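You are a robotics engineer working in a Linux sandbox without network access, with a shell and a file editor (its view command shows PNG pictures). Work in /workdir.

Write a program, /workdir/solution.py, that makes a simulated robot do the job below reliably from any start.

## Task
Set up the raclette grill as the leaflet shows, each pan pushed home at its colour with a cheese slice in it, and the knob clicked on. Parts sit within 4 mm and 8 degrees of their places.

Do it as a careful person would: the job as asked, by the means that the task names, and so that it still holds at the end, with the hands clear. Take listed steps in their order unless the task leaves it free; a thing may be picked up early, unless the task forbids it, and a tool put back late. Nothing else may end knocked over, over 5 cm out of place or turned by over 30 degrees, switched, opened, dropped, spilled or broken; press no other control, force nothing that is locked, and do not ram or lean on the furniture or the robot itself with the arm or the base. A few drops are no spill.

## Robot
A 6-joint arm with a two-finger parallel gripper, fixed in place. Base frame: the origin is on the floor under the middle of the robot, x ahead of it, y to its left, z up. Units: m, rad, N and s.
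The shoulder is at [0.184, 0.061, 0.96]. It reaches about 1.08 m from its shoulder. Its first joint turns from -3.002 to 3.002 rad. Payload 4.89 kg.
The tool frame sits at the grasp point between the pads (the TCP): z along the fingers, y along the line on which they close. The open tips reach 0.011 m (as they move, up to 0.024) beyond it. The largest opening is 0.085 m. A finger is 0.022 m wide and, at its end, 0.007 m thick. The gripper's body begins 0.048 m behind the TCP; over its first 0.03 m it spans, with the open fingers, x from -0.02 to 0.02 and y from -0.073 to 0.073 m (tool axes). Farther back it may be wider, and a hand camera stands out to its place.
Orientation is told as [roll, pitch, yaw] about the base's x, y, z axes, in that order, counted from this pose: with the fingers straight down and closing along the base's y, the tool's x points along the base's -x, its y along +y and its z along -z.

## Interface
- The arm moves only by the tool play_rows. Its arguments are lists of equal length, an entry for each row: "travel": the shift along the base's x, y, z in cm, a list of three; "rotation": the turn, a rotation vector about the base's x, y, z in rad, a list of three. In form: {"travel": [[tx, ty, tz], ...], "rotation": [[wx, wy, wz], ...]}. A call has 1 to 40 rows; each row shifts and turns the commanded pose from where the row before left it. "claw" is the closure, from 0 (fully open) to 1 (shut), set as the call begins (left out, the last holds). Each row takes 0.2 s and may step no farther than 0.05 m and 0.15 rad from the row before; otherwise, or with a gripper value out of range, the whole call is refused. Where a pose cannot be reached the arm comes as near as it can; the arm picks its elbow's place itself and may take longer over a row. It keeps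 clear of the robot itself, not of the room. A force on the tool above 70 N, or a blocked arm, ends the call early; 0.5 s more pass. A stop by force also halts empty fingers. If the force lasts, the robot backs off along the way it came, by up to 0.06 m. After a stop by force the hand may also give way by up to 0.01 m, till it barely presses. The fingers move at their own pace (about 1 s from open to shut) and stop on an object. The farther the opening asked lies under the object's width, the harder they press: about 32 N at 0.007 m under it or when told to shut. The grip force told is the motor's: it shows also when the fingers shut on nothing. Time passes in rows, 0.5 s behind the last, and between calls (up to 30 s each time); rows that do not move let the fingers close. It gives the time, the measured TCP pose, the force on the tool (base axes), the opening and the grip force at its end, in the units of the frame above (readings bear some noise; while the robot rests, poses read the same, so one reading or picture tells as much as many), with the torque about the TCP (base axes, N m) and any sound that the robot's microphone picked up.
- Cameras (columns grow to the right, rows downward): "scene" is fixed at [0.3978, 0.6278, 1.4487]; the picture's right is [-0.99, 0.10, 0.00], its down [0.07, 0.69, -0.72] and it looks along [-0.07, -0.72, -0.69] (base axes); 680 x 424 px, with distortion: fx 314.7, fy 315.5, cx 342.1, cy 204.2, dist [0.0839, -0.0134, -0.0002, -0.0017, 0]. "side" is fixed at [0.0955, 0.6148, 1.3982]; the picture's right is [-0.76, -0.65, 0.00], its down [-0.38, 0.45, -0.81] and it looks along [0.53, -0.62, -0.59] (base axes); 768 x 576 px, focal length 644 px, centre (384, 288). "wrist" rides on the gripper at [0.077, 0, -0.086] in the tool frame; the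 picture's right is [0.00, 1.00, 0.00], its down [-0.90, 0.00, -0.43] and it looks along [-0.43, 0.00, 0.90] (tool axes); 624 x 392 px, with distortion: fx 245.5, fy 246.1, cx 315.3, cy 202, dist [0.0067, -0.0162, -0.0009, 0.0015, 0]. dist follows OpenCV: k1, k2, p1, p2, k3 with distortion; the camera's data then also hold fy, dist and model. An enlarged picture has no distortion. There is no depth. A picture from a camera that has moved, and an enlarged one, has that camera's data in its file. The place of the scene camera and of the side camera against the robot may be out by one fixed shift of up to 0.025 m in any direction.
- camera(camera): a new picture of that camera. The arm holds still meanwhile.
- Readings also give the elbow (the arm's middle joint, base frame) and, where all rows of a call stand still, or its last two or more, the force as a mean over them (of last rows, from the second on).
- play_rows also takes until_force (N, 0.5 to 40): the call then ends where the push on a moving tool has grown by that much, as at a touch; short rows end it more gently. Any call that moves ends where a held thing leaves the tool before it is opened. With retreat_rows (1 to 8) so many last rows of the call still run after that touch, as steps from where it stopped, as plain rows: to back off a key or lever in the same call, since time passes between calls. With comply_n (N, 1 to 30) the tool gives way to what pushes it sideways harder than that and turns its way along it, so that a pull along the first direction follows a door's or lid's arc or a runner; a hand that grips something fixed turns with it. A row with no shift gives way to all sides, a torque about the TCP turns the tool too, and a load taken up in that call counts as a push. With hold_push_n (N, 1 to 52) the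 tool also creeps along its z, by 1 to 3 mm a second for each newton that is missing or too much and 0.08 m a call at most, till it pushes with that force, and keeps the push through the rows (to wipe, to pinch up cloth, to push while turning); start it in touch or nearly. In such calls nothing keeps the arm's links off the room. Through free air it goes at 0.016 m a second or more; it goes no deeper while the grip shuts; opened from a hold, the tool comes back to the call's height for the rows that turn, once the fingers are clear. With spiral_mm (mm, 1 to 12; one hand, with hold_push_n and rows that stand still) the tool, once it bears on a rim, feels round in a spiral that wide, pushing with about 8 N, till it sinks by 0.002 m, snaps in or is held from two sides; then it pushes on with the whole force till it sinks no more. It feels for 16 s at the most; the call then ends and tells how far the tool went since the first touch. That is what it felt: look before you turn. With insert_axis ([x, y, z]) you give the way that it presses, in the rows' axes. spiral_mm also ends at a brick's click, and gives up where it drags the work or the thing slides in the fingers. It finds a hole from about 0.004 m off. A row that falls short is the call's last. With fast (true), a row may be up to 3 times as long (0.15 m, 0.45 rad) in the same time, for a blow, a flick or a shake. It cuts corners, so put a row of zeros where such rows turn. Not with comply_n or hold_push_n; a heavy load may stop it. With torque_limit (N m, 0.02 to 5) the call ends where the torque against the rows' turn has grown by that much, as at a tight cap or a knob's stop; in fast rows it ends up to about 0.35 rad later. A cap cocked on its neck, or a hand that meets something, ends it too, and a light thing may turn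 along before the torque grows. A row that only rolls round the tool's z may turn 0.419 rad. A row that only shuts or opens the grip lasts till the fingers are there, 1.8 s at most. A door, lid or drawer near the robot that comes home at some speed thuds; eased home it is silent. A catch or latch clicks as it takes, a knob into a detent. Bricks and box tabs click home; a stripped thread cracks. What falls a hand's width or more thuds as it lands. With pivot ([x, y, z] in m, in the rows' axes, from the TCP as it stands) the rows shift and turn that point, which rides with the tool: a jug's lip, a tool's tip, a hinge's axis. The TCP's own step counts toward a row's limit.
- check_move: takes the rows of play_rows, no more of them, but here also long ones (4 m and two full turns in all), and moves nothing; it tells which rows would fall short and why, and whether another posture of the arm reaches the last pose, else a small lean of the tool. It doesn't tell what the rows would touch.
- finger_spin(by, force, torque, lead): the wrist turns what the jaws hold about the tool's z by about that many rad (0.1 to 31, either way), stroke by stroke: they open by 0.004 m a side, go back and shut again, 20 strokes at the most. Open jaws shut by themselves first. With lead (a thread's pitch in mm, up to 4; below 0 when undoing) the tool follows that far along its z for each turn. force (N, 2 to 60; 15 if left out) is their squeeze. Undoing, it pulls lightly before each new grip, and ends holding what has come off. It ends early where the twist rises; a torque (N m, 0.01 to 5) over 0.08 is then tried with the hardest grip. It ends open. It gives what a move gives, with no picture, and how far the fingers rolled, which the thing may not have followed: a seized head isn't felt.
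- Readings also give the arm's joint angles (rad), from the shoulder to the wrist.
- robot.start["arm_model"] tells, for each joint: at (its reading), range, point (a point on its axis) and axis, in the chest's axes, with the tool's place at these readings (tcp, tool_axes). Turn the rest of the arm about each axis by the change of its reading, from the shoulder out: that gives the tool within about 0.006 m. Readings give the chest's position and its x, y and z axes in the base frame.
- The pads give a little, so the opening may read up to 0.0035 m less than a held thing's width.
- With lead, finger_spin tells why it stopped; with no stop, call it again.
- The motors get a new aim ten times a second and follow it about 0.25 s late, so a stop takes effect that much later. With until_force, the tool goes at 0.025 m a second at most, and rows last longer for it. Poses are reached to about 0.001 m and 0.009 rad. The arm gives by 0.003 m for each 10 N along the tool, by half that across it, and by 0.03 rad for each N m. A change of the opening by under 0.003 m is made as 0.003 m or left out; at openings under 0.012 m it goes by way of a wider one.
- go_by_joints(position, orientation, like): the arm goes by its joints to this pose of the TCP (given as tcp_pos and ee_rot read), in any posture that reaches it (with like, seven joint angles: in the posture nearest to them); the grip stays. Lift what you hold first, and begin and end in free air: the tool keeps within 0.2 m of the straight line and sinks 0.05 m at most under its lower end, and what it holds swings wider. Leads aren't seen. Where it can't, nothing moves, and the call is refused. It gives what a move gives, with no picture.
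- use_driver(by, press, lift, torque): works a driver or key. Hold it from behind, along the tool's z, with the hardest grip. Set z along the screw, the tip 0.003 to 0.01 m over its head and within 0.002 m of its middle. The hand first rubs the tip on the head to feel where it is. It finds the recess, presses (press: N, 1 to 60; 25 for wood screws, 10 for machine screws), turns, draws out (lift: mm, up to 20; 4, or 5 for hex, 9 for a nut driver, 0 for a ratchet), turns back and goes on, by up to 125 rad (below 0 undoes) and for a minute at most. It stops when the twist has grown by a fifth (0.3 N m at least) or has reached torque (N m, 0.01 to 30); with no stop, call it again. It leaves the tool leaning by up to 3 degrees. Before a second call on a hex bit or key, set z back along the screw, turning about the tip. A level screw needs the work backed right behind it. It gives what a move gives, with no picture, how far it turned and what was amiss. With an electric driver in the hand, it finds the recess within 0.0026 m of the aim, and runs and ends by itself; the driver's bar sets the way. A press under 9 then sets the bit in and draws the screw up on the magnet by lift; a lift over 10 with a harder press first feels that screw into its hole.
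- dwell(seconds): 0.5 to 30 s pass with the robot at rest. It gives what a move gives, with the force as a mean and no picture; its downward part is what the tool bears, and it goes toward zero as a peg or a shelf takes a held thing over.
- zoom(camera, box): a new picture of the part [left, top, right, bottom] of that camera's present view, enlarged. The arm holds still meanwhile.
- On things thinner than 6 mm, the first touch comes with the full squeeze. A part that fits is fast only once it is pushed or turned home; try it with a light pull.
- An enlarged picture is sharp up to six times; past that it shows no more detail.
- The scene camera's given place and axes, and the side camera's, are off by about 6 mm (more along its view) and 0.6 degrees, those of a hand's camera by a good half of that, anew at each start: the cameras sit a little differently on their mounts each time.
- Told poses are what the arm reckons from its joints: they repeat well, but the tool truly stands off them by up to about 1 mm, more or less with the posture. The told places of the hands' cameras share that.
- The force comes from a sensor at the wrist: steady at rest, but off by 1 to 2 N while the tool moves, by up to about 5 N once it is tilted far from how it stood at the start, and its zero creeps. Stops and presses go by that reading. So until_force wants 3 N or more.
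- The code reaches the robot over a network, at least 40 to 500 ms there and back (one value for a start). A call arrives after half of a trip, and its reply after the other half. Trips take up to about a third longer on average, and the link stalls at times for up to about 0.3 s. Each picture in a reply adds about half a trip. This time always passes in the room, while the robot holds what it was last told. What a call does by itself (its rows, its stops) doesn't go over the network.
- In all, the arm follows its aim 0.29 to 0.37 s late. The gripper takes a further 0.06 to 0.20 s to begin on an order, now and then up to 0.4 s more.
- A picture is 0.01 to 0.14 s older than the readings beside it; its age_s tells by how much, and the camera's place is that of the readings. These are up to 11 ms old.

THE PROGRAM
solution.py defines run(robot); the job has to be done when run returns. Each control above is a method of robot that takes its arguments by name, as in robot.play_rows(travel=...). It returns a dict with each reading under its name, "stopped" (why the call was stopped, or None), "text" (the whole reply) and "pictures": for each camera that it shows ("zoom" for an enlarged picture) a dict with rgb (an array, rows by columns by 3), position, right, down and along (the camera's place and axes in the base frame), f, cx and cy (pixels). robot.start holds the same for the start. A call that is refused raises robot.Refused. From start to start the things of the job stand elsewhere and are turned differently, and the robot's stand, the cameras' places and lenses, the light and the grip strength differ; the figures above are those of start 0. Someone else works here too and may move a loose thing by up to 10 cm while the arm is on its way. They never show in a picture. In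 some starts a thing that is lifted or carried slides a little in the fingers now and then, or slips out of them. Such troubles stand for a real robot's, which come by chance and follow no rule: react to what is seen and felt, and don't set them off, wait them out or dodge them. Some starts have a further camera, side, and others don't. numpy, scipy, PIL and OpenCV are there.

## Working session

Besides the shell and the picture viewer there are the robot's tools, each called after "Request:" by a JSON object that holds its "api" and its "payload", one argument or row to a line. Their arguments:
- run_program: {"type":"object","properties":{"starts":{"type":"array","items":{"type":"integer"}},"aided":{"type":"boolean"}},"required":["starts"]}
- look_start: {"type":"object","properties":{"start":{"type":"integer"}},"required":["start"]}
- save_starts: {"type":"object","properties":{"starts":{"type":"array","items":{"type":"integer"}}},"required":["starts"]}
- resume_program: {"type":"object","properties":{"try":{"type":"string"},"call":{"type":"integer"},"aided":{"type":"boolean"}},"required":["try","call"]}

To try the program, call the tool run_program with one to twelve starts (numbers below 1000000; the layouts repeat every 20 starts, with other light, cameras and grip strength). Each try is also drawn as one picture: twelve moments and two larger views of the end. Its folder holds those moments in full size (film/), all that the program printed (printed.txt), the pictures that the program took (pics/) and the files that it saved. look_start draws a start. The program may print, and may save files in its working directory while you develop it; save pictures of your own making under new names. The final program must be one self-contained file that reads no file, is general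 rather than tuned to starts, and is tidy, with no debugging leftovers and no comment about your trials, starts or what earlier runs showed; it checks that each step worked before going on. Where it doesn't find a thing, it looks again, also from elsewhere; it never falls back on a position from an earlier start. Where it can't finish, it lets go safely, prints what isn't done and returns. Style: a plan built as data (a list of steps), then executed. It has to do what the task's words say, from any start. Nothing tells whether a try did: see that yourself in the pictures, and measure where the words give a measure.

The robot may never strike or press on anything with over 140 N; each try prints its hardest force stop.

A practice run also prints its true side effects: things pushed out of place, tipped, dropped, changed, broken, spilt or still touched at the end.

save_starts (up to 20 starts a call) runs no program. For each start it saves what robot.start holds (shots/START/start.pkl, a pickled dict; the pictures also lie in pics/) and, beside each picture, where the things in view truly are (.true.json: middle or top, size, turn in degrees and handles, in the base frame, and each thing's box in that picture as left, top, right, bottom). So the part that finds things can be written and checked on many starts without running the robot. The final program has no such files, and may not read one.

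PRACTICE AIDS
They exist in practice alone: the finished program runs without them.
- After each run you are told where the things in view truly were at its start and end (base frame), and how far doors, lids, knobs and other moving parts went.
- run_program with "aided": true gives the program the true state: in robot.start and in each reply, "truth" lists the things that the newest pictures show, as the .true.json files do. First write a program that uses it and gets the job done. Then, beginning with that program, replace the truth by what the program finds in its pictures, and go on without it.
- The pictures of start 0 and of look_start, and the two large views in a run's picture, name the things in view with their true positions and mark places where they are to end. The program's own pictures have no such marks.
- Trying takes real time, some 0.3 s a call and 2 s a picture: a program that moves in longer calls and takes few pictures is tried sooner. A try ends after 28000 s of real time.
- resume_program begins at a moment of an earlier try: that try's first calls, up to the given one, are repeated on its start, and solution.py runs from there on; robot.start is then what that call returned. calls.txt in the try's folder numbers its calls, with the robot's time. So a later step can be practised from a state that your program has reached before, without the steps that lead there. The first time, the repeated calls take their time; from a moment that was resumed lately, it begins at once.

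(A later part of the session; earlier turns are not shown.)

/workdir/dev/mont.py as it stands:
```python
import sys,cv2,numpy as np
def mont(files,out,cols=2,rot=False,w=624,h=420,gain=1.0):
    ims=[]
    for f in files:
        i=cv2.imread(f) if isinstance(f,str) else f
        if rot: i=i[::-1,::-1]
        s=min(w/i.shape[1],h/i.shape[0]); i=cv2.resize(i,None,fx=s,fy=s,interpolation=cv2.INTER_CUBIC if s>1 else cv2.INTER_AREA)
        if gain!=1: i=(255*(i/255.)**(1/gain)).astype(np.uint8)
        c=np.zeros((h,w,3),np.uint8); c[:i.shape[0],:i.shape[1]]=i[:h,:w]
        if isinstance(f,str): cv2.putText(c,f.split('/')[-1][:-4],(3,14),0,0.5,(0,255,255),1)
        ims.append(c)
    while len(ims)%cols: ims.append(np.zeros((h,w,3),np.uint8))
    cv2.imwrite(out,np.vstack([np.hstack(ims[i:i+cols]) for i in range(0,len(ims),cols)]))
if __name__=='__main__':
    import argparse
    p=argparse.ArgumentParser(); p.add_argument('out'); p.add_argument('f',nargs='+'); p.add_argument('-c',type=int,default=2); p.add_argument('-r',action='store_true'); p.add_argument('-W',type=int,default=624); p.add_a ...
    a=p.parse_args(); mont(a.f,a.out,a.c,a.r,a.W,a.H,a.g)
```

```bash
cd /workdir; cat src/50_kinds.py src/60_scene.py
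```

```text
# ---------------------------------------------------------------- how each kind of part is handled

SAME = np.eye(4)
ALLOWED = (3.6, 7)  # a little inside the 4 mm and 8 degrees that the task allows


def spun(pose, step, span=360):
    return [turn(z=angle) @ pose for angle in np.arange(0, span, step)]


@dataclass
class Grasp:
    """The fingertips' place in the part's frame, and the part's width between them."""
    tip: tuple
    spin: float
    lean: float
    width: float

    @property
    def tool(self):
        return stance(*self.tip, self.spin, 0, self.lean) @ shift(z=-fingertip(self.width))


@dataclass
class Leg:
    """A guarded stretch of the way in. A touch within slack of its end counts as getting there."""
    end: np.ndarray
    stride: float
    guard: float = 4
    slack: float = 1


@dataclass
class Kind:
    shape: list
    rests: list                # poses on level ground as it is laid out
    least_support: float
    fallen: list = ()          # further poses on level ground, after a fall
    twins: list = (SAME,)      # turns that leave it looking the same
    grasps: list = ()          # the best first
    endings: list = (SAME,)    # poses against its seat at which it may be let go
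    entry: tuple = (0, 0, 25)  # where it is lined up, from that ending
    way_in: list = ()
    tolerance: tuple = ALLOWED
    lift: float = 30
    draw: float = 0            # how far it has to be drawn back to come free of the grill
    squeeze: float = 85        # how far under its width the fingers are told to shut
    clicks: bool = False
    holder: list = ()
    grain: float = 3           # the step in which it is searched for


def pan_kind(colour):
    return Kind(
        pan(colour), spun(SAME, 10), 0.55,
        grasps=[Grasp((0, y, 5), 90, lean, 16) for y in (-55, -35) for lean in (14, 0, -15)], entry=(0, -96, 12),
        way_in=[Leg(shift(0, -4, 12), 5), Leg(shift(0, -4, 0), 1.5, 3, 7), Leg(shift(0, 0.7, 0), 1, 4, 3)],
        tolerance=(2.5, 3), draw=100)


def plate_kind(shape):
    return Kind(
        shape, spun(SAME, 10), 0.45,
        grasps=[Grasp((0, 45, 11), spin, lean, 12) for lean in (0, 15, -15) for spin in (0, 180)],
        way_in=[Leg(shift(z=9), 5), Leg(shift(z=-1), 1, 4, 3)], tolerance=(2.5, 1.4), grain=6)


SLICE_KIND = Kind(
    SLICE, spun(shift(0, 4, 25) @ turn(x=90), 15, 180), 0.5, fallen=spun(SAME, 15, 90),
    twins=spun(SAME, 90) + spun(shift(z=8) @ turn(y=180), 90),
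    grasps=[Grasp((0, 11, z), 90 * side, lean * side, 50) for z, lean in ((4, 60), (4.5, 25), (1.5, 0)) for side in (1, -1)],
    endings=spun(shift(0, -24.2, 1.5) @ turn(x=25) @ shift(0, 25, 0), 90), entry=(0, 0, 35),
    way_in=[Leg(shift(z=4), 5), Leg(SAME, 1.5, 3, 3)], squeeze=2.5, holder=SLICE_HOLDER)
KNOB_KIND = Kind(
    KNOB, [SAME], 0.33, fallen=spun(shift(0, 10, 14) @ turn(x=90), 20), twins=spun(SAME, 90),
    grasps=[Grasp((0, 0, 9), spin, 0, 27.5) for spin in (0, 45)], endings=spun(SAME, 90),
    way_in=[Leg(shift(z=12), 5), Leg(shift(z=5), 1.5, 6, 2), Leg(shift(z=-8), 2, 28, 20)],
    tolerance=(3.6, 90), clicks=True)
SCRAPER_KIND = Kind(
    SCRAPER, spun(SAME, 45, 180), 0.3, fallen=spun(shift(0, 56, 3.6) @ turn(x=90), 6), twins=spun(SAME, 180),
    grasps=[Grasp((0, 0, 92), 0, 0, 7)] + [Grasp((0, -1.5, 92), 90, lean, 12) for lean in (-45, 45)],
    endings=spun(SAME, 180) + spun(shift(z=22), 180), entry=(0, 0, 55),
    way_in=[Leg(shift(z=4), 3), Leg(shift(z=-0.7), 1, 4, 4)], lift=45, holder=SCRAPER_HOLDER)
GRILL_KIND = Kind(GRILL, [turn(z=angle) for angle in range(-130, -49, 5)], 0.35, grain=8)
TRAY_KIND = Kind(TRAY, [turn(z=angle) for angle in range(-25, 26, 5)], 0.4, grain=8)


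class Part:
    """A thing whose pose is kept against what bears it: the hand, the grill, a pan, or else the room."""

    def __init__(self, name, kind):
        self.name, self.kind, self.base, self.local, self.doubtful = name, kind, None, None, True

    @property
    def known(self):
        return self.local is not None and (not isinstance(self.base, Part) or self.base.known)

    @property
    def pose(self):
        return self.local if self.base is None else self.base.pose @ self.local

    @property
    def middle(self):
        points = np.vstack([solid.points for solid in self.kind.shape])
        return moved(self.pose, (points.min(axis=0) + points.max(axis=0)) / 2)

    def set(self, pose, base=None):
        self.base, self.local = base, pose if base is None else inv(base.pose) @ pose

    def rides(self, base):
        return self.base is base or isinstance(self.base, Part) and self.base.rides(base)

    def surround(self, margin):
        points = np.vstack([moved(self.pose, solid.points) for solid in self.kind.shape])
        return np.vstack([points + margin * step for step in np.r_[np.eye(3), -np.eye(3)]])


# ---------------------------------------------------------------- the table and what lies on it

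TABLE_HEIGHT = 740  # roughly; the grill's pose gives it exactly

# How far a pose may be out, along and about x, y and z.
LEVEL = (8, 8, 0.7, 0.05, 0.05, 20)
NEARLY = (4, 4, 0.3, 0.05, 0.05, 1)
STEADY = (1, 1, 0.3, 0.05, 0.05, 0.4)
SEATED = (3, 3, 2, 2, 2, 5)
TILTED = (8, 8, 8, 20, 20, 20)
IN_HAND = (2, 0.3, 2, 0.5, 3, 0.7)


def grid(middle, radius, grain):
    steps = np.arange(-radius, radius, grain)
    return np.stack(np.meshgrid(steps, steps, [0.0]), axis=-1).reshape(-1, 3) + middle


def patch(middle, depth, width):
    return middle + np.array(list(itertools.product((-depth, depth), (-width, width), (0, 50))))


def apart(shape, a, b):
    """The farthest that a corner of the shape at one pose lies from those at the other."""
    corners = np.vstack([solid.points[::4] for solid in shape[:2]])
    every = np.vstack([solid.points for solid in shape[:2]])
    return norm(moved(a, corners)[:, None] - moved(b, every), axis=2).min(axis=1).max()


def distinct(shape, poses, gap, count):
    kept = []
    for pose in poses:
        if len(kept) < count and all(apart(shape, pose, other) > gap for other in kept):
            kept.append(pose)
    return kept


def raised(pose, height):
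    return shift(z=max(0, height - pose[2, 3])) @ pose


def solids(things):
    return [solid.at(pose) for shape, pose in things for solid in shape if solid.colour != "line"]


class Scene:
    def __init__(self, arm):
        self.arm, self.grill = arm, Part("grill", GRILL_KIND)
        self.parts, self.trays, self.holders, self.room = [], [], [], []

    def known(self):
        return [part for part in [self.grill, *self.parts] if part.known]

    def riders(self, base):
        return [part for part in self.known() if part.rides(base)]

    def screens(self, part):
        return [(other.kind.shape, other.pose) for other in self.known() if other is not part] + self.holders

    def obstacles(self, without=()):
        things = [(part.kind.shape, part.pose) for part in self.known() if part not in without]
        return solids(things + [(TRAY[1:] + TRAY_RIMS, tray) for tray in self.trays] + self.holders + self.room)

    def ground(self, points):
        """The points that are over the table, set on the table, a tray or the grill."""
        points = points.copy()
        points[:, 2] = self.room[0][1][2, 3]
        tops = [(tray, (160, 118), 6) for tray in self.trays] + [(self.grill.pose, (172, 56), 79)] * self.grill.known
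        for pose, half, height in tops:
            points[(abs(moved(inv(pose), points)[:, :2]) < half).all(axis=1), 2] += height
        return points[(abs(moved(inv(self.room[0][1]), points)[:, :2]) < (650, 260)).all(axis=1)]

    # ---- getting about

    def route(self, target):
        """The lowest way to the target that is clear of everything and within reach."""
        start, load = self.arm.pose, self.riders(self.arm)
        body = self.arm.body() + solids([(part.kind.shape, inv(start) @ part.pose) for part in load])
        obstacles = self.obstacles(load)
        if not clear(body, [target], obstacles, 2) or abs(bearing(target)[3] - wrist_middle(target)) > 165:
            return None
        along = self.room[0][1][:3, 0]
        corner = shift(*along * (along @ (spot(start) - spot(target)))) @ target
        refusals = 0
        for height in min(start[2, 3], target[2, 3]) + np.arange(0, 330, 15):
            for between in [[], [corner]][:1 + bool(load)]:
                way = [raised(pose, height) for pose in (start, *between, target)]
                if clear(body, path(way, 15, 8), obstacles, 7) and clear(body, path([way[-1], target], 15, 8), obstacles, 2):
                    if self.arm.reaches(way + [target]):
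                        return way + [target]
                    refusals += 1
                    if refusals > 3 or not self.arm.reaches([target]):
                        return None
        return None

    def travel(self, *targets):
        """Goes to the first of the targets that it can get to."""
        way = next(filter(None, map(self.route, targets)), None)
        if way is None:
            raise Trouble("there is no clear way")
        self.arm.move(*way, stride=25 if self.riders(self.arm) else 40)

    def look(self, points, distance, swing, pitch=-12):
        """Points the hand at the points, its camera swung aside from the robot's side, and takes a picture."""
        middle = (points.min(axis=0) + points.max(axis=0)) / 2
        yaw = np.degrees(np.arctan2(middle[1], middle[0]))
        self.travel(*[stance(*middle, yaw + swing * share, 0, lean) @ shift(z=-distance - more)
                      for more, share, lean in itertools.product((0, 60), (1, 0.5), (pitch, 0, 15, -35))])
        return self.arm.view(points)

    # ---- finding things

    def survey(self):
        """Finds the grill and the trays, and calibrates the camera on the grill."""
        for x, y, yaw in ((560, 50, 0), (480, 200, 25), (480, -100, -25), (650, 50, 0)):
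            self.arm.move(stance(x, y, TABLE_HEIGHT + 400, yaw, 0, 12))
            table = grid((x, y, TABLE_HEIGHT), 600, GRILL_KIND.grain)
            table = table[abs(table[:, 0] - x) < 250]
            overview = self.arm.view(table)
            for _, pose in self.candidates([overview], self.grill, table, GRILL_KIND.rests)[:1]:
                self.grill.set(pose)
                self.room = [(ROOM, pose)]
                views = [self.look(self.grill.surround(15), 150, swing, 0) for swing in (0, 55, -55)]
                self.arm.mount, pose = calibrate(views, pose)
                self.grill.set(pose)
                if self.refit(self.grill, views, STEADY):
                    self.grill.doubtful, self.room, overview.mount = False, [(ROOM, pose)], self.arm.mount
                    for side in (-1, 1):
                        beside = table[side * moved(inv(pose), table)[:, 0] > 250] + (0, 0, pose[2, 3] - TABLE_HEIGHT)
                        found = self.candidates([overview], Part("tray", TRAY_KIND), beside, TRAY_KIND.rests)
                        self.trays += [tray for _, tray in found[:1]]
                    return views
            self.grill.set(None)
        raise Trouble("the grill is not to be seen")

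    def take_stock(self):
        """Looks at both sides of the grill and notes where each part lies."""
        sights = []
        for side in (-1, 1):
            middle = moved(self.grill.pose, (side * 335, 0, 0))
            middle = next((spot(tray) for tray in self.trays if norm(spot(tray) - middle) < 150), middle)
            sights.append((middle, [self.look(patch(middle, 150, 110), 200, side * swing) for swing in (-35, 35)]))
        for part in self.parts:
            kind, found = part.kind, []
            for middle, views in sights:
                ground = self.ground(grid(middle, 165, kind.grain))
                found += [(support, pose, views) for support, pose in self.candidates(
                    views, part, ground[abs(ground[:, 1] - middle[1]) < 125], kind.rests, kind.holder)]
            if found:
                _, pose, views = max(found, key=lambda item: item[0])
                part.set(pose)
                part.doubtful = False
                if kind.holder:
                    self.square(part, views)
                for view in views:
                    view.blank(kind.shape, part.pose)

    def square(self, part, views):
        """Notes a part's holder. Holders stand square on their tray, whose turn is the easier to see."""
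        tray = min(self.trays, key=lambda tray: norm(spot(tray) - part.middle), default=part.pose)
        angle = (heading(tray) - heading(part.pose) + 45) % 90 - 45
        if abs(angle) < 20:
            part.set(shift(*part.middle) @ turn(z=angle) @ shift(*-part.middle) @ part.pose)
        self.holders.append((part.kind.holder, part.pose))
        self.refit(part, views, NEARLY)

    def candidates(self, views, part, ground, rests, holder=()):
        """Where the pictures may show the part: (support, pose), the best first."""
        shape, grain = [*part.kind.shape, *holder], part.kind.grain
        rough = [pose for view in views for pose in distinct(shape, rough_poses(view, shape, rests, ground, grain), 5 * grain, 4)]
        fits = [fit(views, shape, pose, LEVEL, screens=self.screens(part), reaches=(2 * grain, 1.5 * grain) + REACHES)
                for pose in distinct(shape, rough, grain, 8)]
        return sorted([(support, pose) for pose, support in fits if support > 0.7 * part.kind.least_support],
                      key=lambda item: -item[0])

    def refit(self, part, views, *spreads, frame=None, credit=0):
        """Corrects the part's pose if the pictures bear it out, and tells whether they do."""
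        frame = shift(*part.middle) if frame is None else frame
        best, bar = None, part.kind.least_support
        for spread in spreads:
            offsets = [side * spread[axis] * np.eye(3)[axis] for axis in range(3) if spread[axis] >= 2 for side in (1.5, -1.5)]
            for offset in [np.zeros(3), *offsets]:
                if bar < 0.7:
                    start = shift(*frame[:3, :3] @ offset) @ part.pose
                    pose, support = fit(views, part.kind.shape, start, spread, frame, self.screens(part), credit=credit)
                    if support > bar:
                        best, bar = pose, support + 0.04
            bar += 0.04 * (best is not None)
        if best is not None:
            part.set(best, part.base)
        return best is not None

    def study(self, part, *spreads):
        """Looks closely from two sides at where the part should be, and tells whether it is there."""
        views = [self.look(part.surround(30), 110, swing) for swing in (-45, 45)]
        if part.base is not None and not self.refit(part.base, views, STEADY, credit=30):
            part.base.doubtful = True
        part.doubtful = not self.refit(part, views, *spreads)
        for rider in self.parts:
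            if rider.base is part and part is not self.grill:
                rider.doubtful = part.doubtful or not self.refit(rider, views, SEATED)
        return not part.doubtful

    def search(self, part):
        """Looks for a lost part round its last place, and then all over the table."""
        kind, table = part.kind, self.room[0][1]
        places = [moved(table, (x, y, 0)) for x in (-540, -335, -110, 110, 335, 540) for y in (-110, 60)]
        if part.known:
            last = np.r_[part.middle[:2], table[2, 3]]
            places = [last] + sorted(places, key=lambda place: norm(place - last))
        for middle in places:
            part.set(None)
            with suppress(Trouble):
                views = [self.look(patch(middle, 130, 130), 180, swing) for swing in (-35, 35)]
                for view, other in itertools.product(views, self.known()):
                    if not other.doubtful:
                        view.blank(other.kind.shape, other.pose)
                ground = self.ground(grid(middle, 150, kind.grain))
                for _, pose in self.candidates(views, part, ground, [*kind.rests, *kind.fallen])[:2]:
                    part.set(pose)
                    if self.study(part, LEVEL, TILTED):
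                        return
        part.set(None)
        raise Trouble(f"the {part.name} is not to be seen")

    def locate(self, part):
        """Makes sure of where the part is."""
        if part.doubtful:
            self.arm.grip(85)
            if not part.known or not self.study(part, SEATED if part.base else LEVEL, TILTED):
                self.search(part)
```

```bash
cd /workdir; cat src/70_job.py; cat dev/hooks.py; cat dev/build.sh dev/devbuild.sh; ls dev; ls; nproc; free -g
```

```text
# ---------------------------------------------------------------- the job

TRIES = 6
HOVER = 70
NUDGES = [shift(x, y) for x, y in ((0, 0), (0, 0), (1, 0), (-1, 0), (0, 1), (0, -1))]


@dataclass(eq=False)
class Step:
    """Bring the part to its seat on the base."""
    words: str
    part: Part
    base: Part
    seat: np.ndarray
    tries: int = 0
    placings: int = 0

    @property
    def goal(self):
        return self.base.pose @ self.seat

    @property
    def done(self):
        """Whether the part was seen at its seat. It is set again only once for a small error."""
        if self.part.doubtful or not (self.part.known and self.base.known):
            return False
        distance, angle = self.part.kind.tolerance if self.placings < 2 else np.maximum(self.part.kind.tolerance, ALLOWED)
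        errors = [inv(self.goal) @ self.part.pose @ twin for twin in self.part.kind.twins]
        return any(norm(spot(error)) < distance and norm(turn_of(error)) < angle and slant(error[:3, 2]) < ALLOWED[1]
                   for error in errors)


def lane_colours(views, grill):
    """The colours of the tabs before the lanes, from the slot end on."""
    def likeness(colour, x):
        tab = moved(grill, [(x + dx, y, z) for dx in (-12, 0, 12) for y, z in ((-56, 13), (-53, 20))])
        return sum(sample(view.map(colour), view.project(tab)).sum() for view in views)

    return max(itertools.permutations(PAN_COLOURS), key=lambda order: sum(map(likeness, order, LANES)))


def make_plan(scene, colours):
    grill = scene.grill
    pans = [Part(f"{colour} pan", pan_kind(colour)) for colour in colours]
    ribbed, pancake = Part("ribbed plate", plate_kind(RIBBED)), Part("pancake plate", plate_kind(PANCAKE))
    slices = [Part("cheese slice", SLICE_KIND) for _ in pans]
    scrapers = [Part("scraper", SCRAPER_KIND) for _ in SLOTS]
    knob = Part("knob", KNOB_KIND)
    scene.parts = [*pans, pancake, ribbed, *slices, *scrapers, knob]
    scene.take_stock()
    for row in (slices, scrapers):
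        row.sort(key=lambda part: part.pose[0, 3] if part.known else np.inf)
    plan = []
    for part, cheese, x in reversed(list(zip(pans, slices, LANES))):
        plan += [Step(f"lay a slice in the {part.name}", cheese, part, shift(0, BOWL, 4)),
                 Step(f"push the {part.name} home", part, grill, shift(x, -36, 20))]
    plan += [Step("set the ribbed plate on", ribbed, grill, shift(-69, 0, 74)),
             Step("set the pancake plate on", pancake, grill, shift(69, 0, 74)),
             Step("click the knob on", knob, grill, shift(*SHAFT, 79))]
    return plan + [Step(f"stand scraper {n} in its slot", part, grill, shift(*slot, 40) @ turn(z=90))
                   for n, (part, slot) in enumerate(zip(scrapers, SLOTS), 1)]


class Worker:
    def __init__(self, scene):
        self.scene, self.arm = scene, scene.arm
        self.origin = None  # where the part in the hand was taken from

    def choose(self, step):
        """The best way to grip the part that is clear and in reach both where it lies and at its seat."""
        part, kind = step.part, step.part.kind
        here, there = self.scene.obstacles(), self.scene.obstacles([part, *self.scene.riders(part)])
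        options = []
        for (rank, grasp), twin, ending in itertools.product(enumerate(kind.grasps), kind.twins, kind.endings):
            pick, put = part.pose @ twin @ grasp.tool, step.goal @ ending @ grasp.tool
            leans = [slant(-tool[:3, 2]) for tool in (pick, put)]
            twists = [abs(bearing(tool)[3] - wrist_middle(tool)) for tool in (pick, put)]
            if max(leans) < 52 and max(twists) < 160:
                swing = abs(bearing(pick)[3] - bearing(put)[3])
                options.append((30 * rank + sum(leans) / 2 + 2 * ending[2, 3] + (swing + sum(twists)) / 20,
                                grasp, twin, ending, pick, put))
        for _, grasp, twin, ending, pick, put in sorted(options, key=lambda option: option[0]):
            entry = step.goal @ shift(*kind.entry) @ ending @ grasp.tool
            for spare in (16, 7):
                if clear(self.arm.body(grasp.width + spare), [shift(z=z) @ pick for z in (0, 15, 30, 50)], here, 0.2):
                    if clear(self.arm.body(grasp.width + 6), [put], there, 0.2) and self.arm.reaches(
                            [shift(z=HOVER) @ pick, pick, shift(z=HOVER) @ pick, entry, put]):
                        return grasp, twin, ending, spare
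                    break
        raise Trouble(f"there is no way to grip the {part.name}")

    def fetch(self, step):
        """Takes the part up, and tells how it is held and how it is to end."""
        arm, scene, part, kind = self.arm, self.scene, step.part, step.part.kind
        arm.grip(85)
        for _ in range(3):
            grasp, twin, ending, spare = self.choose(step)
            expected = part.pose
            scene.travel(*[shift(z=HOVER + more) @ part.pose @ twin @ grasp.tool for more in (0, 40)])
            if not scene.refit(part, [arm.view(part.surround(12))], NEARLY):
                raise Trouble(f"the {part.name} is not where it was")
            if apart(kind.shape, expected, part.pose) < 3:
                break
        part.set(part.pose @ twin, part.base)
        pick = part.pose @ grasp.tool
        arm.grip(grasp.width + spare)
        arm.move(shift(z=35) @ pick)
        if not self.ease([(shift(z=4) @ pick, Leg(SAME, 5)), (pick, Leg(SAME, 2, 4, 2.5))]):
            raise Trouble(f"the fingers met something beside the {part.name}")
        arm.grip(grasp.width - kind.squeeze)
        if abs(arm.opening - grasp.width + 1) > 3:
            raise Trouble(f"the fingers missed the {part.name}")
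        self.origin = part.pose
        off = inv(arm.pose) @ pick
        part.set(arm.pose @ shift(*spot(off) * (1, 0, 1)) @ turn(y=turn_of(off)[1]) @ inv(grasp.tool), arm)
        way = [shift(z=kind.lift) @ part.pose]
        if kind.draw and not clear(kind.shape, way, solids([(GRILL, scene.grill.pose)]), 1):
            way = [shift(z=10) @ part.pose @ shift(y=back) for back in (0, -kind.draw)]
        if not arm.move(*[pose @ inv(part.local) for pose in way], stride=5, guard=8):
            raise Trouble(f"the {part.name} is stuck")
        return grasp, ending

    def ease(self, legs):
        """Goes along (tool pose, leg) pairs, and tells whether it came to the end."""
        lack = np.zeros(3)
        for target, leg in legs:
            if not self.arm.move(shift(*lack) @ target, stride=leg.stride, guard=leg.guard):
                short = spot(self.arm.pose) - spot(target) - lack
                if norm(short) > leg.slack:
                    return False
                lack[2] += short[2]
        return True

    def in_hand(self, part):
        return self.scene.refit(part, [self.arm.view(part.surround(8))], IN_HAND, frame=self.arm.pose @ shift(z=12),
                                credit=10)

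    def put(self, step, grasp, ending):
        """Lines the part up by picture, eases it in and lets it go."""
        arm, scene, part, kind = self.arm, self.scene, step.part, step.part.kind

        def tool(offset):
            return step.goal @ offset @ ending @ inv(part.local)

        for nudge in NUDGES:
            scene.travel(tool(shift(*kind.entry)))
            if not scene.refit(step.base, [arm.view(patch(spot(step.goal), 80, 80))], STEADY, NEARLY, credit=30):
                step.base.doubtful = True
                raise Trouble(f"the {step.base.name} is not where it was")
            if not self.in_hand(part):
                raise Trouble(f"the {part.name} is not in the fingers as it should be")
            entry = tool(nudge @ shift(*kind.entry))
            arm.move(entry, stride=10)
            if self.ease([(tool(nudge @ leg.end), leg) for leg in kind.way_in]):
                step.placings += 1
                part.set(step.goal, step.base)
                return self.release()
            arm.move(shift(z=max(0, min(8, entry[2, 3] - arm.pose[2, 3]))) @ arm.pose, entry, stride=5, guard=8)
        raise Trouble(f"the {part.name} does not go in")

    def release(self):
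        self.arm.grip(self.arm.opening + 12)
        self.arm.move(shift(z=35) @ self.arm.pose, stride=10)

    def let_go(self, part):
        """After a mishap, sets what is still held back where it came from and takes the hand away."""
        arm = self.arm
        if part.base is arm:
            with suppress(Trouble):
                if arm.opening > 4 and (self.in_hand(part) or arm.opening < 40):
                    origin = self.origin @ inv(part.local)
                    if norm(spot(arm.pose) - spot(origin)) > part.kind.lift:
                        self.scene.travel(shift(z=part.kind.lift) @ origin)
                    arm.move(origin, stride=2, guard=4)
            part.set(part.pose)
        with suppress(Trouble):
            self.release()

    def attempt(self, step):
        """One try at a step: makes sure of where things are, moves the part if need be, and checks it."""
        scene, part = self.scene, step.part
        step.tries += 1
        try:
            for thing in (scene.grill, step.base, part):
                scene.locate(thing)
            if not step.done:
                part.doubtful = True
                self.put(step, *self.fetch(step))
                scene.locate(part)
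        except Trouble as trouble:
            print(f"To {step.words}: {trouble}.")
            self.let_go(part)


def run(robot):
    scene = Scene(Arm(robot))
    try:
        plan = make_plan(scene, lane_colours(scene.survey(), scene.grill.pose))
    except Trouble as trouble:
        print(f"Nothing is done: {trouble}.")
        return
    worker = Worker(scene)
    while step := next((step for step in plan if not step.done and step.tries < TRIES), None):
        worker.attempt(step)
    for step in plan:
        if not step.done:
            print(f"Not done: {step.words}.")


# ======== development hooks (not part of the final program)
import pickle as _pk, time as _tm, traceback as _tb, sys as _sys
np.set_printoptions(precision=1, suppress=True, linewidth=200)
_D = dict(n=0, truth=None, t=0, fits=[], sup=[])
_read = Arm.read
def _r(self, reply):
    if reply.get('truth'): _D['truth'] = reply['truth']
    _D['t'] = reply['time']; _D['F'] = reply['wrist_force']; _D['G'] = reply['gripper_force']; s = _read(self, reply)
    for l in reply['text'].splitlines():
        if 'heard' in l or 'out of reach' in l: print(f"      ! {_D['t']:.0f}s", l[:150])
    if s and 'changed by as much' not in s: print(f"      ! {_D['t']:.0f}s stopped", s[:90], spot(self.pose))
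    return s
Arm.read = _r
_view = Arm.view
def _v(self, points):
    v = _view(self, points)
    _D['n'] += 1; v.n = _D['n']; v.truth = _D['truth']
    _pk.dump(dict(rgb=cv2.imencode('.jpg', np.uint8(_D['rgb']), [1, 97, cv2.IMWRITE_JPEG_SAMPLING_FACTOR, 0x111111])[1], told=v.told, tool=v.tool, opening=v.opening, mount=v.mount, f=v.focal, c=v.centre, truth=v.truth), open(f'v{v.n:03d}.pk', 'wb'))
    return v
Arm.view = _v
_vi = View.__init__
def _vinit(self, picture, *a): _D['rgb'] = picture['rgb']; _vi(self, picture, *a)
View.__init__ = _vinit
def _nm(part): return {'cheese slice': 'slice'}.get(part.name, part.name.split()[0])
def _err(part, truth):
    c = part.middle + (0, 0, -2)*np.array(part.name == 'grill'); T = [t for t in (truth or []) if _nm(part) in t['name']]
    if not T: return ''
    t = min(T, key=lambda t: norm(1000*np.array(t['centre'])-c)); q = part.pose
    return f"err {c-1000*np.array(t['centre'])} yaw {(heading(q)-t['yaw']+45)%90-45:.1f} tilt {slant(q[:3,2]):.1f}/{t['tilt']}"
_fit = fit
def fit(*a, **k):
    q, s = _fit(*a, **k); _D['sup'].append((s, q)); return q, s
def _pack(screens, c): return [([(x.colour, x.points, isinstance(x, Hollow)) for x in sh], p) for sh, p in screens if norm(spot(p)-c) < 250]
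_refit = Scene.refit
def _rf(self, part, views, *spreads, **k):
    _D['sup'] = []; prior, c = part.pose, part.middle; ok = _refit(self, part, views, *spreads, **k); who = _sys._getframe(1).f_code.co_name
    F = views[-1].tool[:3, :3] if spreads[0] is IN_HAND else np.eye(3); S = [s for s, q in _D['sup']]
    used = [i for i, (s, q) in enumerate(_D['sup']) if np.allclose(q, part.pose, atol=1e-6)]
    if who != 'square': print(f"    {'fit' if ok else 'FAIL'} {who} {_nm(part)} v{[v.n for v in views]} sup {S[0]:.2f}" + (f"->{S[used[0]]:.2f}#{used[0]}" if used and used[0] else f"(max {max(S):.2f})" if not ok else '') + f" d {(part.middle-c)@F} {turn_of(part.pose@inv(prior))@F} {_err(part, views[-1].truth)}")
    _D['fits'].append(dict(who=who, name=_nm(part), v=[v.n for v in views], prior=prior, pose=part.pose if ok else max(_D['sup'], key=lambda x: x[0])[1], sup=max(S), spread=spreads[0], frame=k.get('frame'), screens=_pack(self.screens(part), c)))
    return ok
Scene.refit = _rf
_cand = Scene.candidates
def _cd(self, views, part, *a):
    _D['sup'] = []; r = _cand(self, views, part, *a); who = _sys._getframe(1).f_code.co_name
    if who == 'search':
        print(f"    candidates {part.name} v{[v.n for v in views]}", [(round(s, 2), spot(q).round().tolist(), round(slant(q[:3, 2]))) for s, q in sorted(_D['sup'], key=lambda x: -x[0])[:3]],
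              'truth', [(t['centre'], t['yaw'], t['tilt']) for t in (views[0].truth or []) if _nm(part) in t['name']])
        for s, q in sorted(_D['sup'], key=lambda x: -x[0])[:1]: _D['fits'].append(dict(who=who, name=_nm(part), v=[v.n for v in views], prior=q, pose=q, sup=s, spread=LEVEL, frame=None, screens=_pack(self.screens(part), spot(q))))
    return r
Scene.candidates = _cd
_move = Arm.move
def _m(self, *poses, **k):
    ok = _move(self, *poses, **k)
    if k.get('guard') and (not ok or k['stride'] <= 1 or k['guard'] > 5): print(f"    move {k['stride']}/{k['guard']}N {'free' if ok else 'TOUCH'} short {spot(self.pose)-spot(poses[-1])} F {_D['F']} op {self.opening:.1f} g {_D['G']}")
    return ok
Arm.move = _m
_attempt = Worker.attempt
def _p(self, step):
    print(f"[{_D['t']:.0f}s] {step.words} try {step.tries+1}"); _attempt(self, step)
    if step.part.known and step.base.known:
        e = min([inv(step.goal) @ step.part.pose @ t for t in step.part.kind.twins], key=lambda e: norm(turn_of(e))); print('    DONE' if step.done else '    UNDONE', spot(e), turn_of(e))
Worker.attempt = _p
_choose = Worker.choose
def _c(self, step):
    r = _choose(self, step); print('    choose', step.part.kind.grasps.index(r[0]), 'pick', bearing(step.part.pose@r[1]@r[0].tool).round(), 'put', bearing(step.goal@r[2]@r[0].tool).round(), r[3]); return r
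Worker.choose = _c
_stock = Scene.take_stock
def _s(self):
    print('mount', spot(self.arm.mount), turn_of(self.arm.mount), 'grill', spot(self.grill.pose), round(heading(self.grill.pose), 1), 'trays', [(spot(t).round(), round(heading(t), 1)) for t in self.trays]); _stock(self)
    for p in self.parts:
        e = _err(p, list(_D['all'].values())) if p.known else 'MISSING'
        print('  stock', p.name, p.middle.round() if p.known else '', round(heading(p.pose)) if p.known else '', e)
Scene.take_stock = _s
_run = run
_D['all'] = {}
class _Spy:
    def __init__(s, r): s.__dict__['r'] = r
    def __getattr__(s, k): return getattr(s.r, k)
    def zoom(s, **k):
        o = s.r.zoom(**k); _D['truth'] = o.get('truth'); _D['all'].update({(t['name'], tuple(t['centre'])): t for t in _D['truth'] or []}); return o
def run(robot):
    try: _run(_Spy(robot))
    except Exception: print(_tb.format_exc())
    _pk.dump(_D['fits'], open('fits.pk', 'wb')); print('end', _D['t'], 'cpu', _tm.process_time(), '\n'*3000)
#!/bin/bash
cd /workdir && cat src/[0-9]*.py > ${1:-solution.py}
#!/bin/bash
cd /workdir && cat src/[0-9]*.py dev/hooks.py "$@" > solution.py && python -c "import solution"
ba.py
base.py
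build.sh
col.py
colours.dat
devbuild.sh
dims.dat
dims.py
dims_state.dat
geo.py
hooks.py
labels.py
m1.py
m2.py
m3.py
mont.py
off.py
palette.py
rough.py
rough_lib.py
summ.py
t.py
v.py
x.py
x2.py
x3.py
dev
pics
runs
shots
solution.py
src
start0
tools_view.py
v
2
               total        used        free      shared  buff/cache   available
Mem:               3           0           3           0           0           3
Swap:              0           0           0
```

```bash
cd /workdir; ls runs; ls runs/017_start6 | head -20; cat dev/t.py dev/off.py dev/v.py
```

```text
002_start0
003_start0
004_start0
005_start1
006_start1
007_start12
007_start3
007_start4
007_start7
008_start10
008_start15
008_start18
008_start5
009_start0
010_start0
011_start0
012_start1
012_start2
012_start3
012_start4
012_start5
012_start6
013_start0
014_start0
015_start0
016_start0
017_start0
017_start6
calls.txt
film
film.png
fits.pk
pics
printed.txt
solution.py
v001.pk
v002.pk
v003.pk
v004.pk
v005.pk
v006.pk
v007.pk
v008.pk
v009.pk
v010.pk
v011.pk
v012.pk
v013.pk
import sys,pickle,glob,importlib.util,subprocess,numpy as np,cv2
subprocess.run(['/workdir/dev/build.sh','/tmp/sol_dev.py'])
sys.path.insert(0,'/tmp'); sys.path.insert(0,'/workdir/dev')
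import sol_dev as S
from sol_dev import *
from mont import mont
np.set_printoptions(precision=2,suppress=True,linewidth=200)
def loadv(f,mount=None):
    d=pickle.load(open(f,'rb')); T=shift(*1000*np.array(d['tcp'])); T[:3,:3]=d['R']; pic=d['pic']
    if 'dist' in pic and np.any(pic['dist']):
        K=np.array([[pic['f'],0,pic['cx']],[0,pic['fy'],pic['cy']],[0,0,1]]); K2=K.copy(); K2[1,1]=pic['f']
        pic=dict(pic,rgb=cv2.undistort(pic['rgb'],K,np.array(pic['dist']),None,K2))
    v=View(pic,T,d.get('opening',0.085)*1000,np.eye(4) if mount is None else mount); v.raw=pic['rgb']; v.name=f; v.truth=d.get('truth'); return v
def draw(v,items,scale=2,g=1.2):
    im=cv2.resize((255*(v.raw[:,:,::-1]/255.)**(1/g)).astype(np.uint8),None,fx=scale,fy=scale,interpolation=cv2.INTER_CUBIC)
    for shape,T,*c in items:
        for s in shape:
            P=moved(T,s.points)
            if moved(inv(v.camera),P)[:,2].min()<5: continue
            h=cv2.convexHull(np.float32((v.project(P)+0.5)*scale-0.5))
            cv2.polylines(im,[np.int32(h*16)],True,c[0] if c else ((0,255,0) if s.colour else (255,0,255)),1,cv2.LINE_AA,4)
    return im
def true_pose(t):
    n=t['name']; c=1000*np.array(t['centre']); T=shift(*c)@turn(z=t['yaw'])
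    if 'slice' in n: return 'slice',SLICE,T@turn(x=t['tilt'])@shift(z=-4)
    T=T@shift(z=-500*t['size'][2])
    if 'grill' in n: return 'grill',GRILL,T
    if 'plate' in n: k=n.split()[0]; return k,RIBBED if k=='ribbed' else PANCAKE,T
    if 'pan' in n: return n.split()[0],pan(n.split()[0]),T
    if 'knob' in n: return 'knob',KNOB,T
    return 'scraper',SCRAPER,T
def corr2T(c): return shift(*1000*c[:3])@turn(*np.degrees(c[3:]))

def show_edges(v,shape,pose,screens=(),reach=1,scale=1,im=None):
    if im is None: im=draw(v,[],scale)
    e=find_edges(v,shape,pose,reach,list(screens)); sup=e.support()
    for p,q,s in zip(v.project(e.points),v.project(e.points+e.outward*e.gap[:,None]),sup):
        cv2.circle(im,tuple(np.int32(((p+.5)*scale-.5)*16)),16,(0,int(255*s),int(255*(1-s))),-1,cv2.LINE_AA,4)
    return im
from t import *
import json
class Stub:
    class Refused(Exception): pass
    def __init__(s,st): s.start=st
    def check_move(s,**k): return {'text':'every row is in reach'}
def world(n):
    st=pickle.load(open(f'/workdir/shots/{n}/start.pkl','rb')); T={}
    for f in glob.glob(f'/workdir/shots/{n}/pics/*.true.json'):
        for t in json.load(open(f))['things']: T[(t['name'],tuple(t['centre']))]=t
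    items=[true_pose(t) for t in T.values()]
    sc=Scene(Arm(Stub(st))); G=[p for k,_,p in items if k=='grill'][0]; sc.grill.set(G); sc.room=[(ROOM,G)]
    P={k:p for k,_,p in items}
    sc.trays=[shift(*((spot(P['red'])+spot(P['blue']))/2+[0,34,-6])),shift(*(np.mean([spot(p) for k,_,p in items if k=='scraper'],0)+[20,88,-6]))]
    def stock():
        left=list(items)
        for part in sc.parts:
            i=[j for j,(k,_,p) in enumerate(left) if k in part.name][0]; p=left.pop(i)[2]; part.set(p); part.doubtful=False
            if part.kind.holder: sc.holders.append((part.kind.holder,p))
    sc.take_stock=stock
    return sc,make_plan(sc,PAN_COLOURS)
def gaps(body,pose,obs):
    r=[(round(b.at(pose).gap(o),1),i,o.middle.round().tolist()) for i,b in enumerate(body) for o in obs]; return sorted(r)[:3]
if __name__=='__main__':
    sc,plan=world(int(sys.argv[1])); w=Worker(sc)
    for step in plan:
        try:
            g,tw,e,sp=w.choose(step); print(step.words,g,bearing(step.part.pose@tw@g.tool).round(),bearing(step.goal@e@g.tool).round(),sp)
        except Trouble as t:
            print(step.words,t); k=step.part.kind; g=k.grasps[0]
            tw=min(k.twins,key=lambda tw:slant(-(step.part.pose@tw@g.tool)[:3,2])+abs(bearing(step.part.pose@tw@g.tool)[3])/10)
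            print('  pick',bearing(step.part.pose@tw@g.tool).round(),gaps(sc.arm.body(g.width+16),step.part.pose@tw@g.tool,sc.obstacles()))
            for e in k.endings: print('  put',bearing(step.goal@e@g.tool).round(),gaps(sc.arm.body(g.width+6),step.goal@e@g.tool,sc.obstacles([step.part])))
        step.part.set(step.goal,step.base)
from t import *
def loadpk(d,n):
    o=pickle.load(open(f'{d}/v{n:03d}.pk','rb')); rgb=cv2.imdecode(o['rgb'],1); T=o['told']
    pic=dict(rgb=rgb,position=spot(T)/1000,right=T[:3,0],down=T[:3,1],along=T[:3,2],f=o['f'],cx=o['c'][0],cy=o['c'][1])
    v=View(pic,o['tool'],o['opening'],o['mount']); v.raw=rgb; v.truth=o['truth']; v.n=n; return v
SH=dict(grill=GRILL,ribbed=RIBBED,pancake=PANCAKE,slice=SLICE,knob=KNOB,scraper=SCRAPER,tray=TRAY,**{c:pan(c) for c in PAN_COLOURS})
def fits(d): return pickle.load(open(d+'/fits.pk','rb'))
def scr(f): return [([(Hollow if h and h[0] else Solid)(c,p) for c,p,*h in sh],P) for sh,P in f['screens']]
def rundir(a): return glob.glob(f'/workdir/runs/{a}*')[0]
if __name__=='__main__':
    d=rundir(sys.argv[1]); F=fits(d); ims=[]
    for a in sys.argv[2:]:
        n=int(a); v=loadpk(d,n); im=draw(v,[],1); txt=a
        for f in F:
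            if n in f['v']:
                e=find_edges(v,SH[f['name']],f['pose'],1,[v.hand,*scr(f)]); txt+=f" {f['name']} {f['sup']:.2f}"
                for p,s in zip(v.project(e.points),e.support()): cv2.circle(im,tuple(np.int32(p*16)),24,(0,int(255*s),int(255*(1-s))),-1,cv2.LINE_AA,4)
        cv2.putText(im,txt,(4,16),0,0.55,(255,0,255),2); ims.append(im)
    mont(ims,'/workdir/v/a.png',min(3,len(ims)),w=520,h=325)
```

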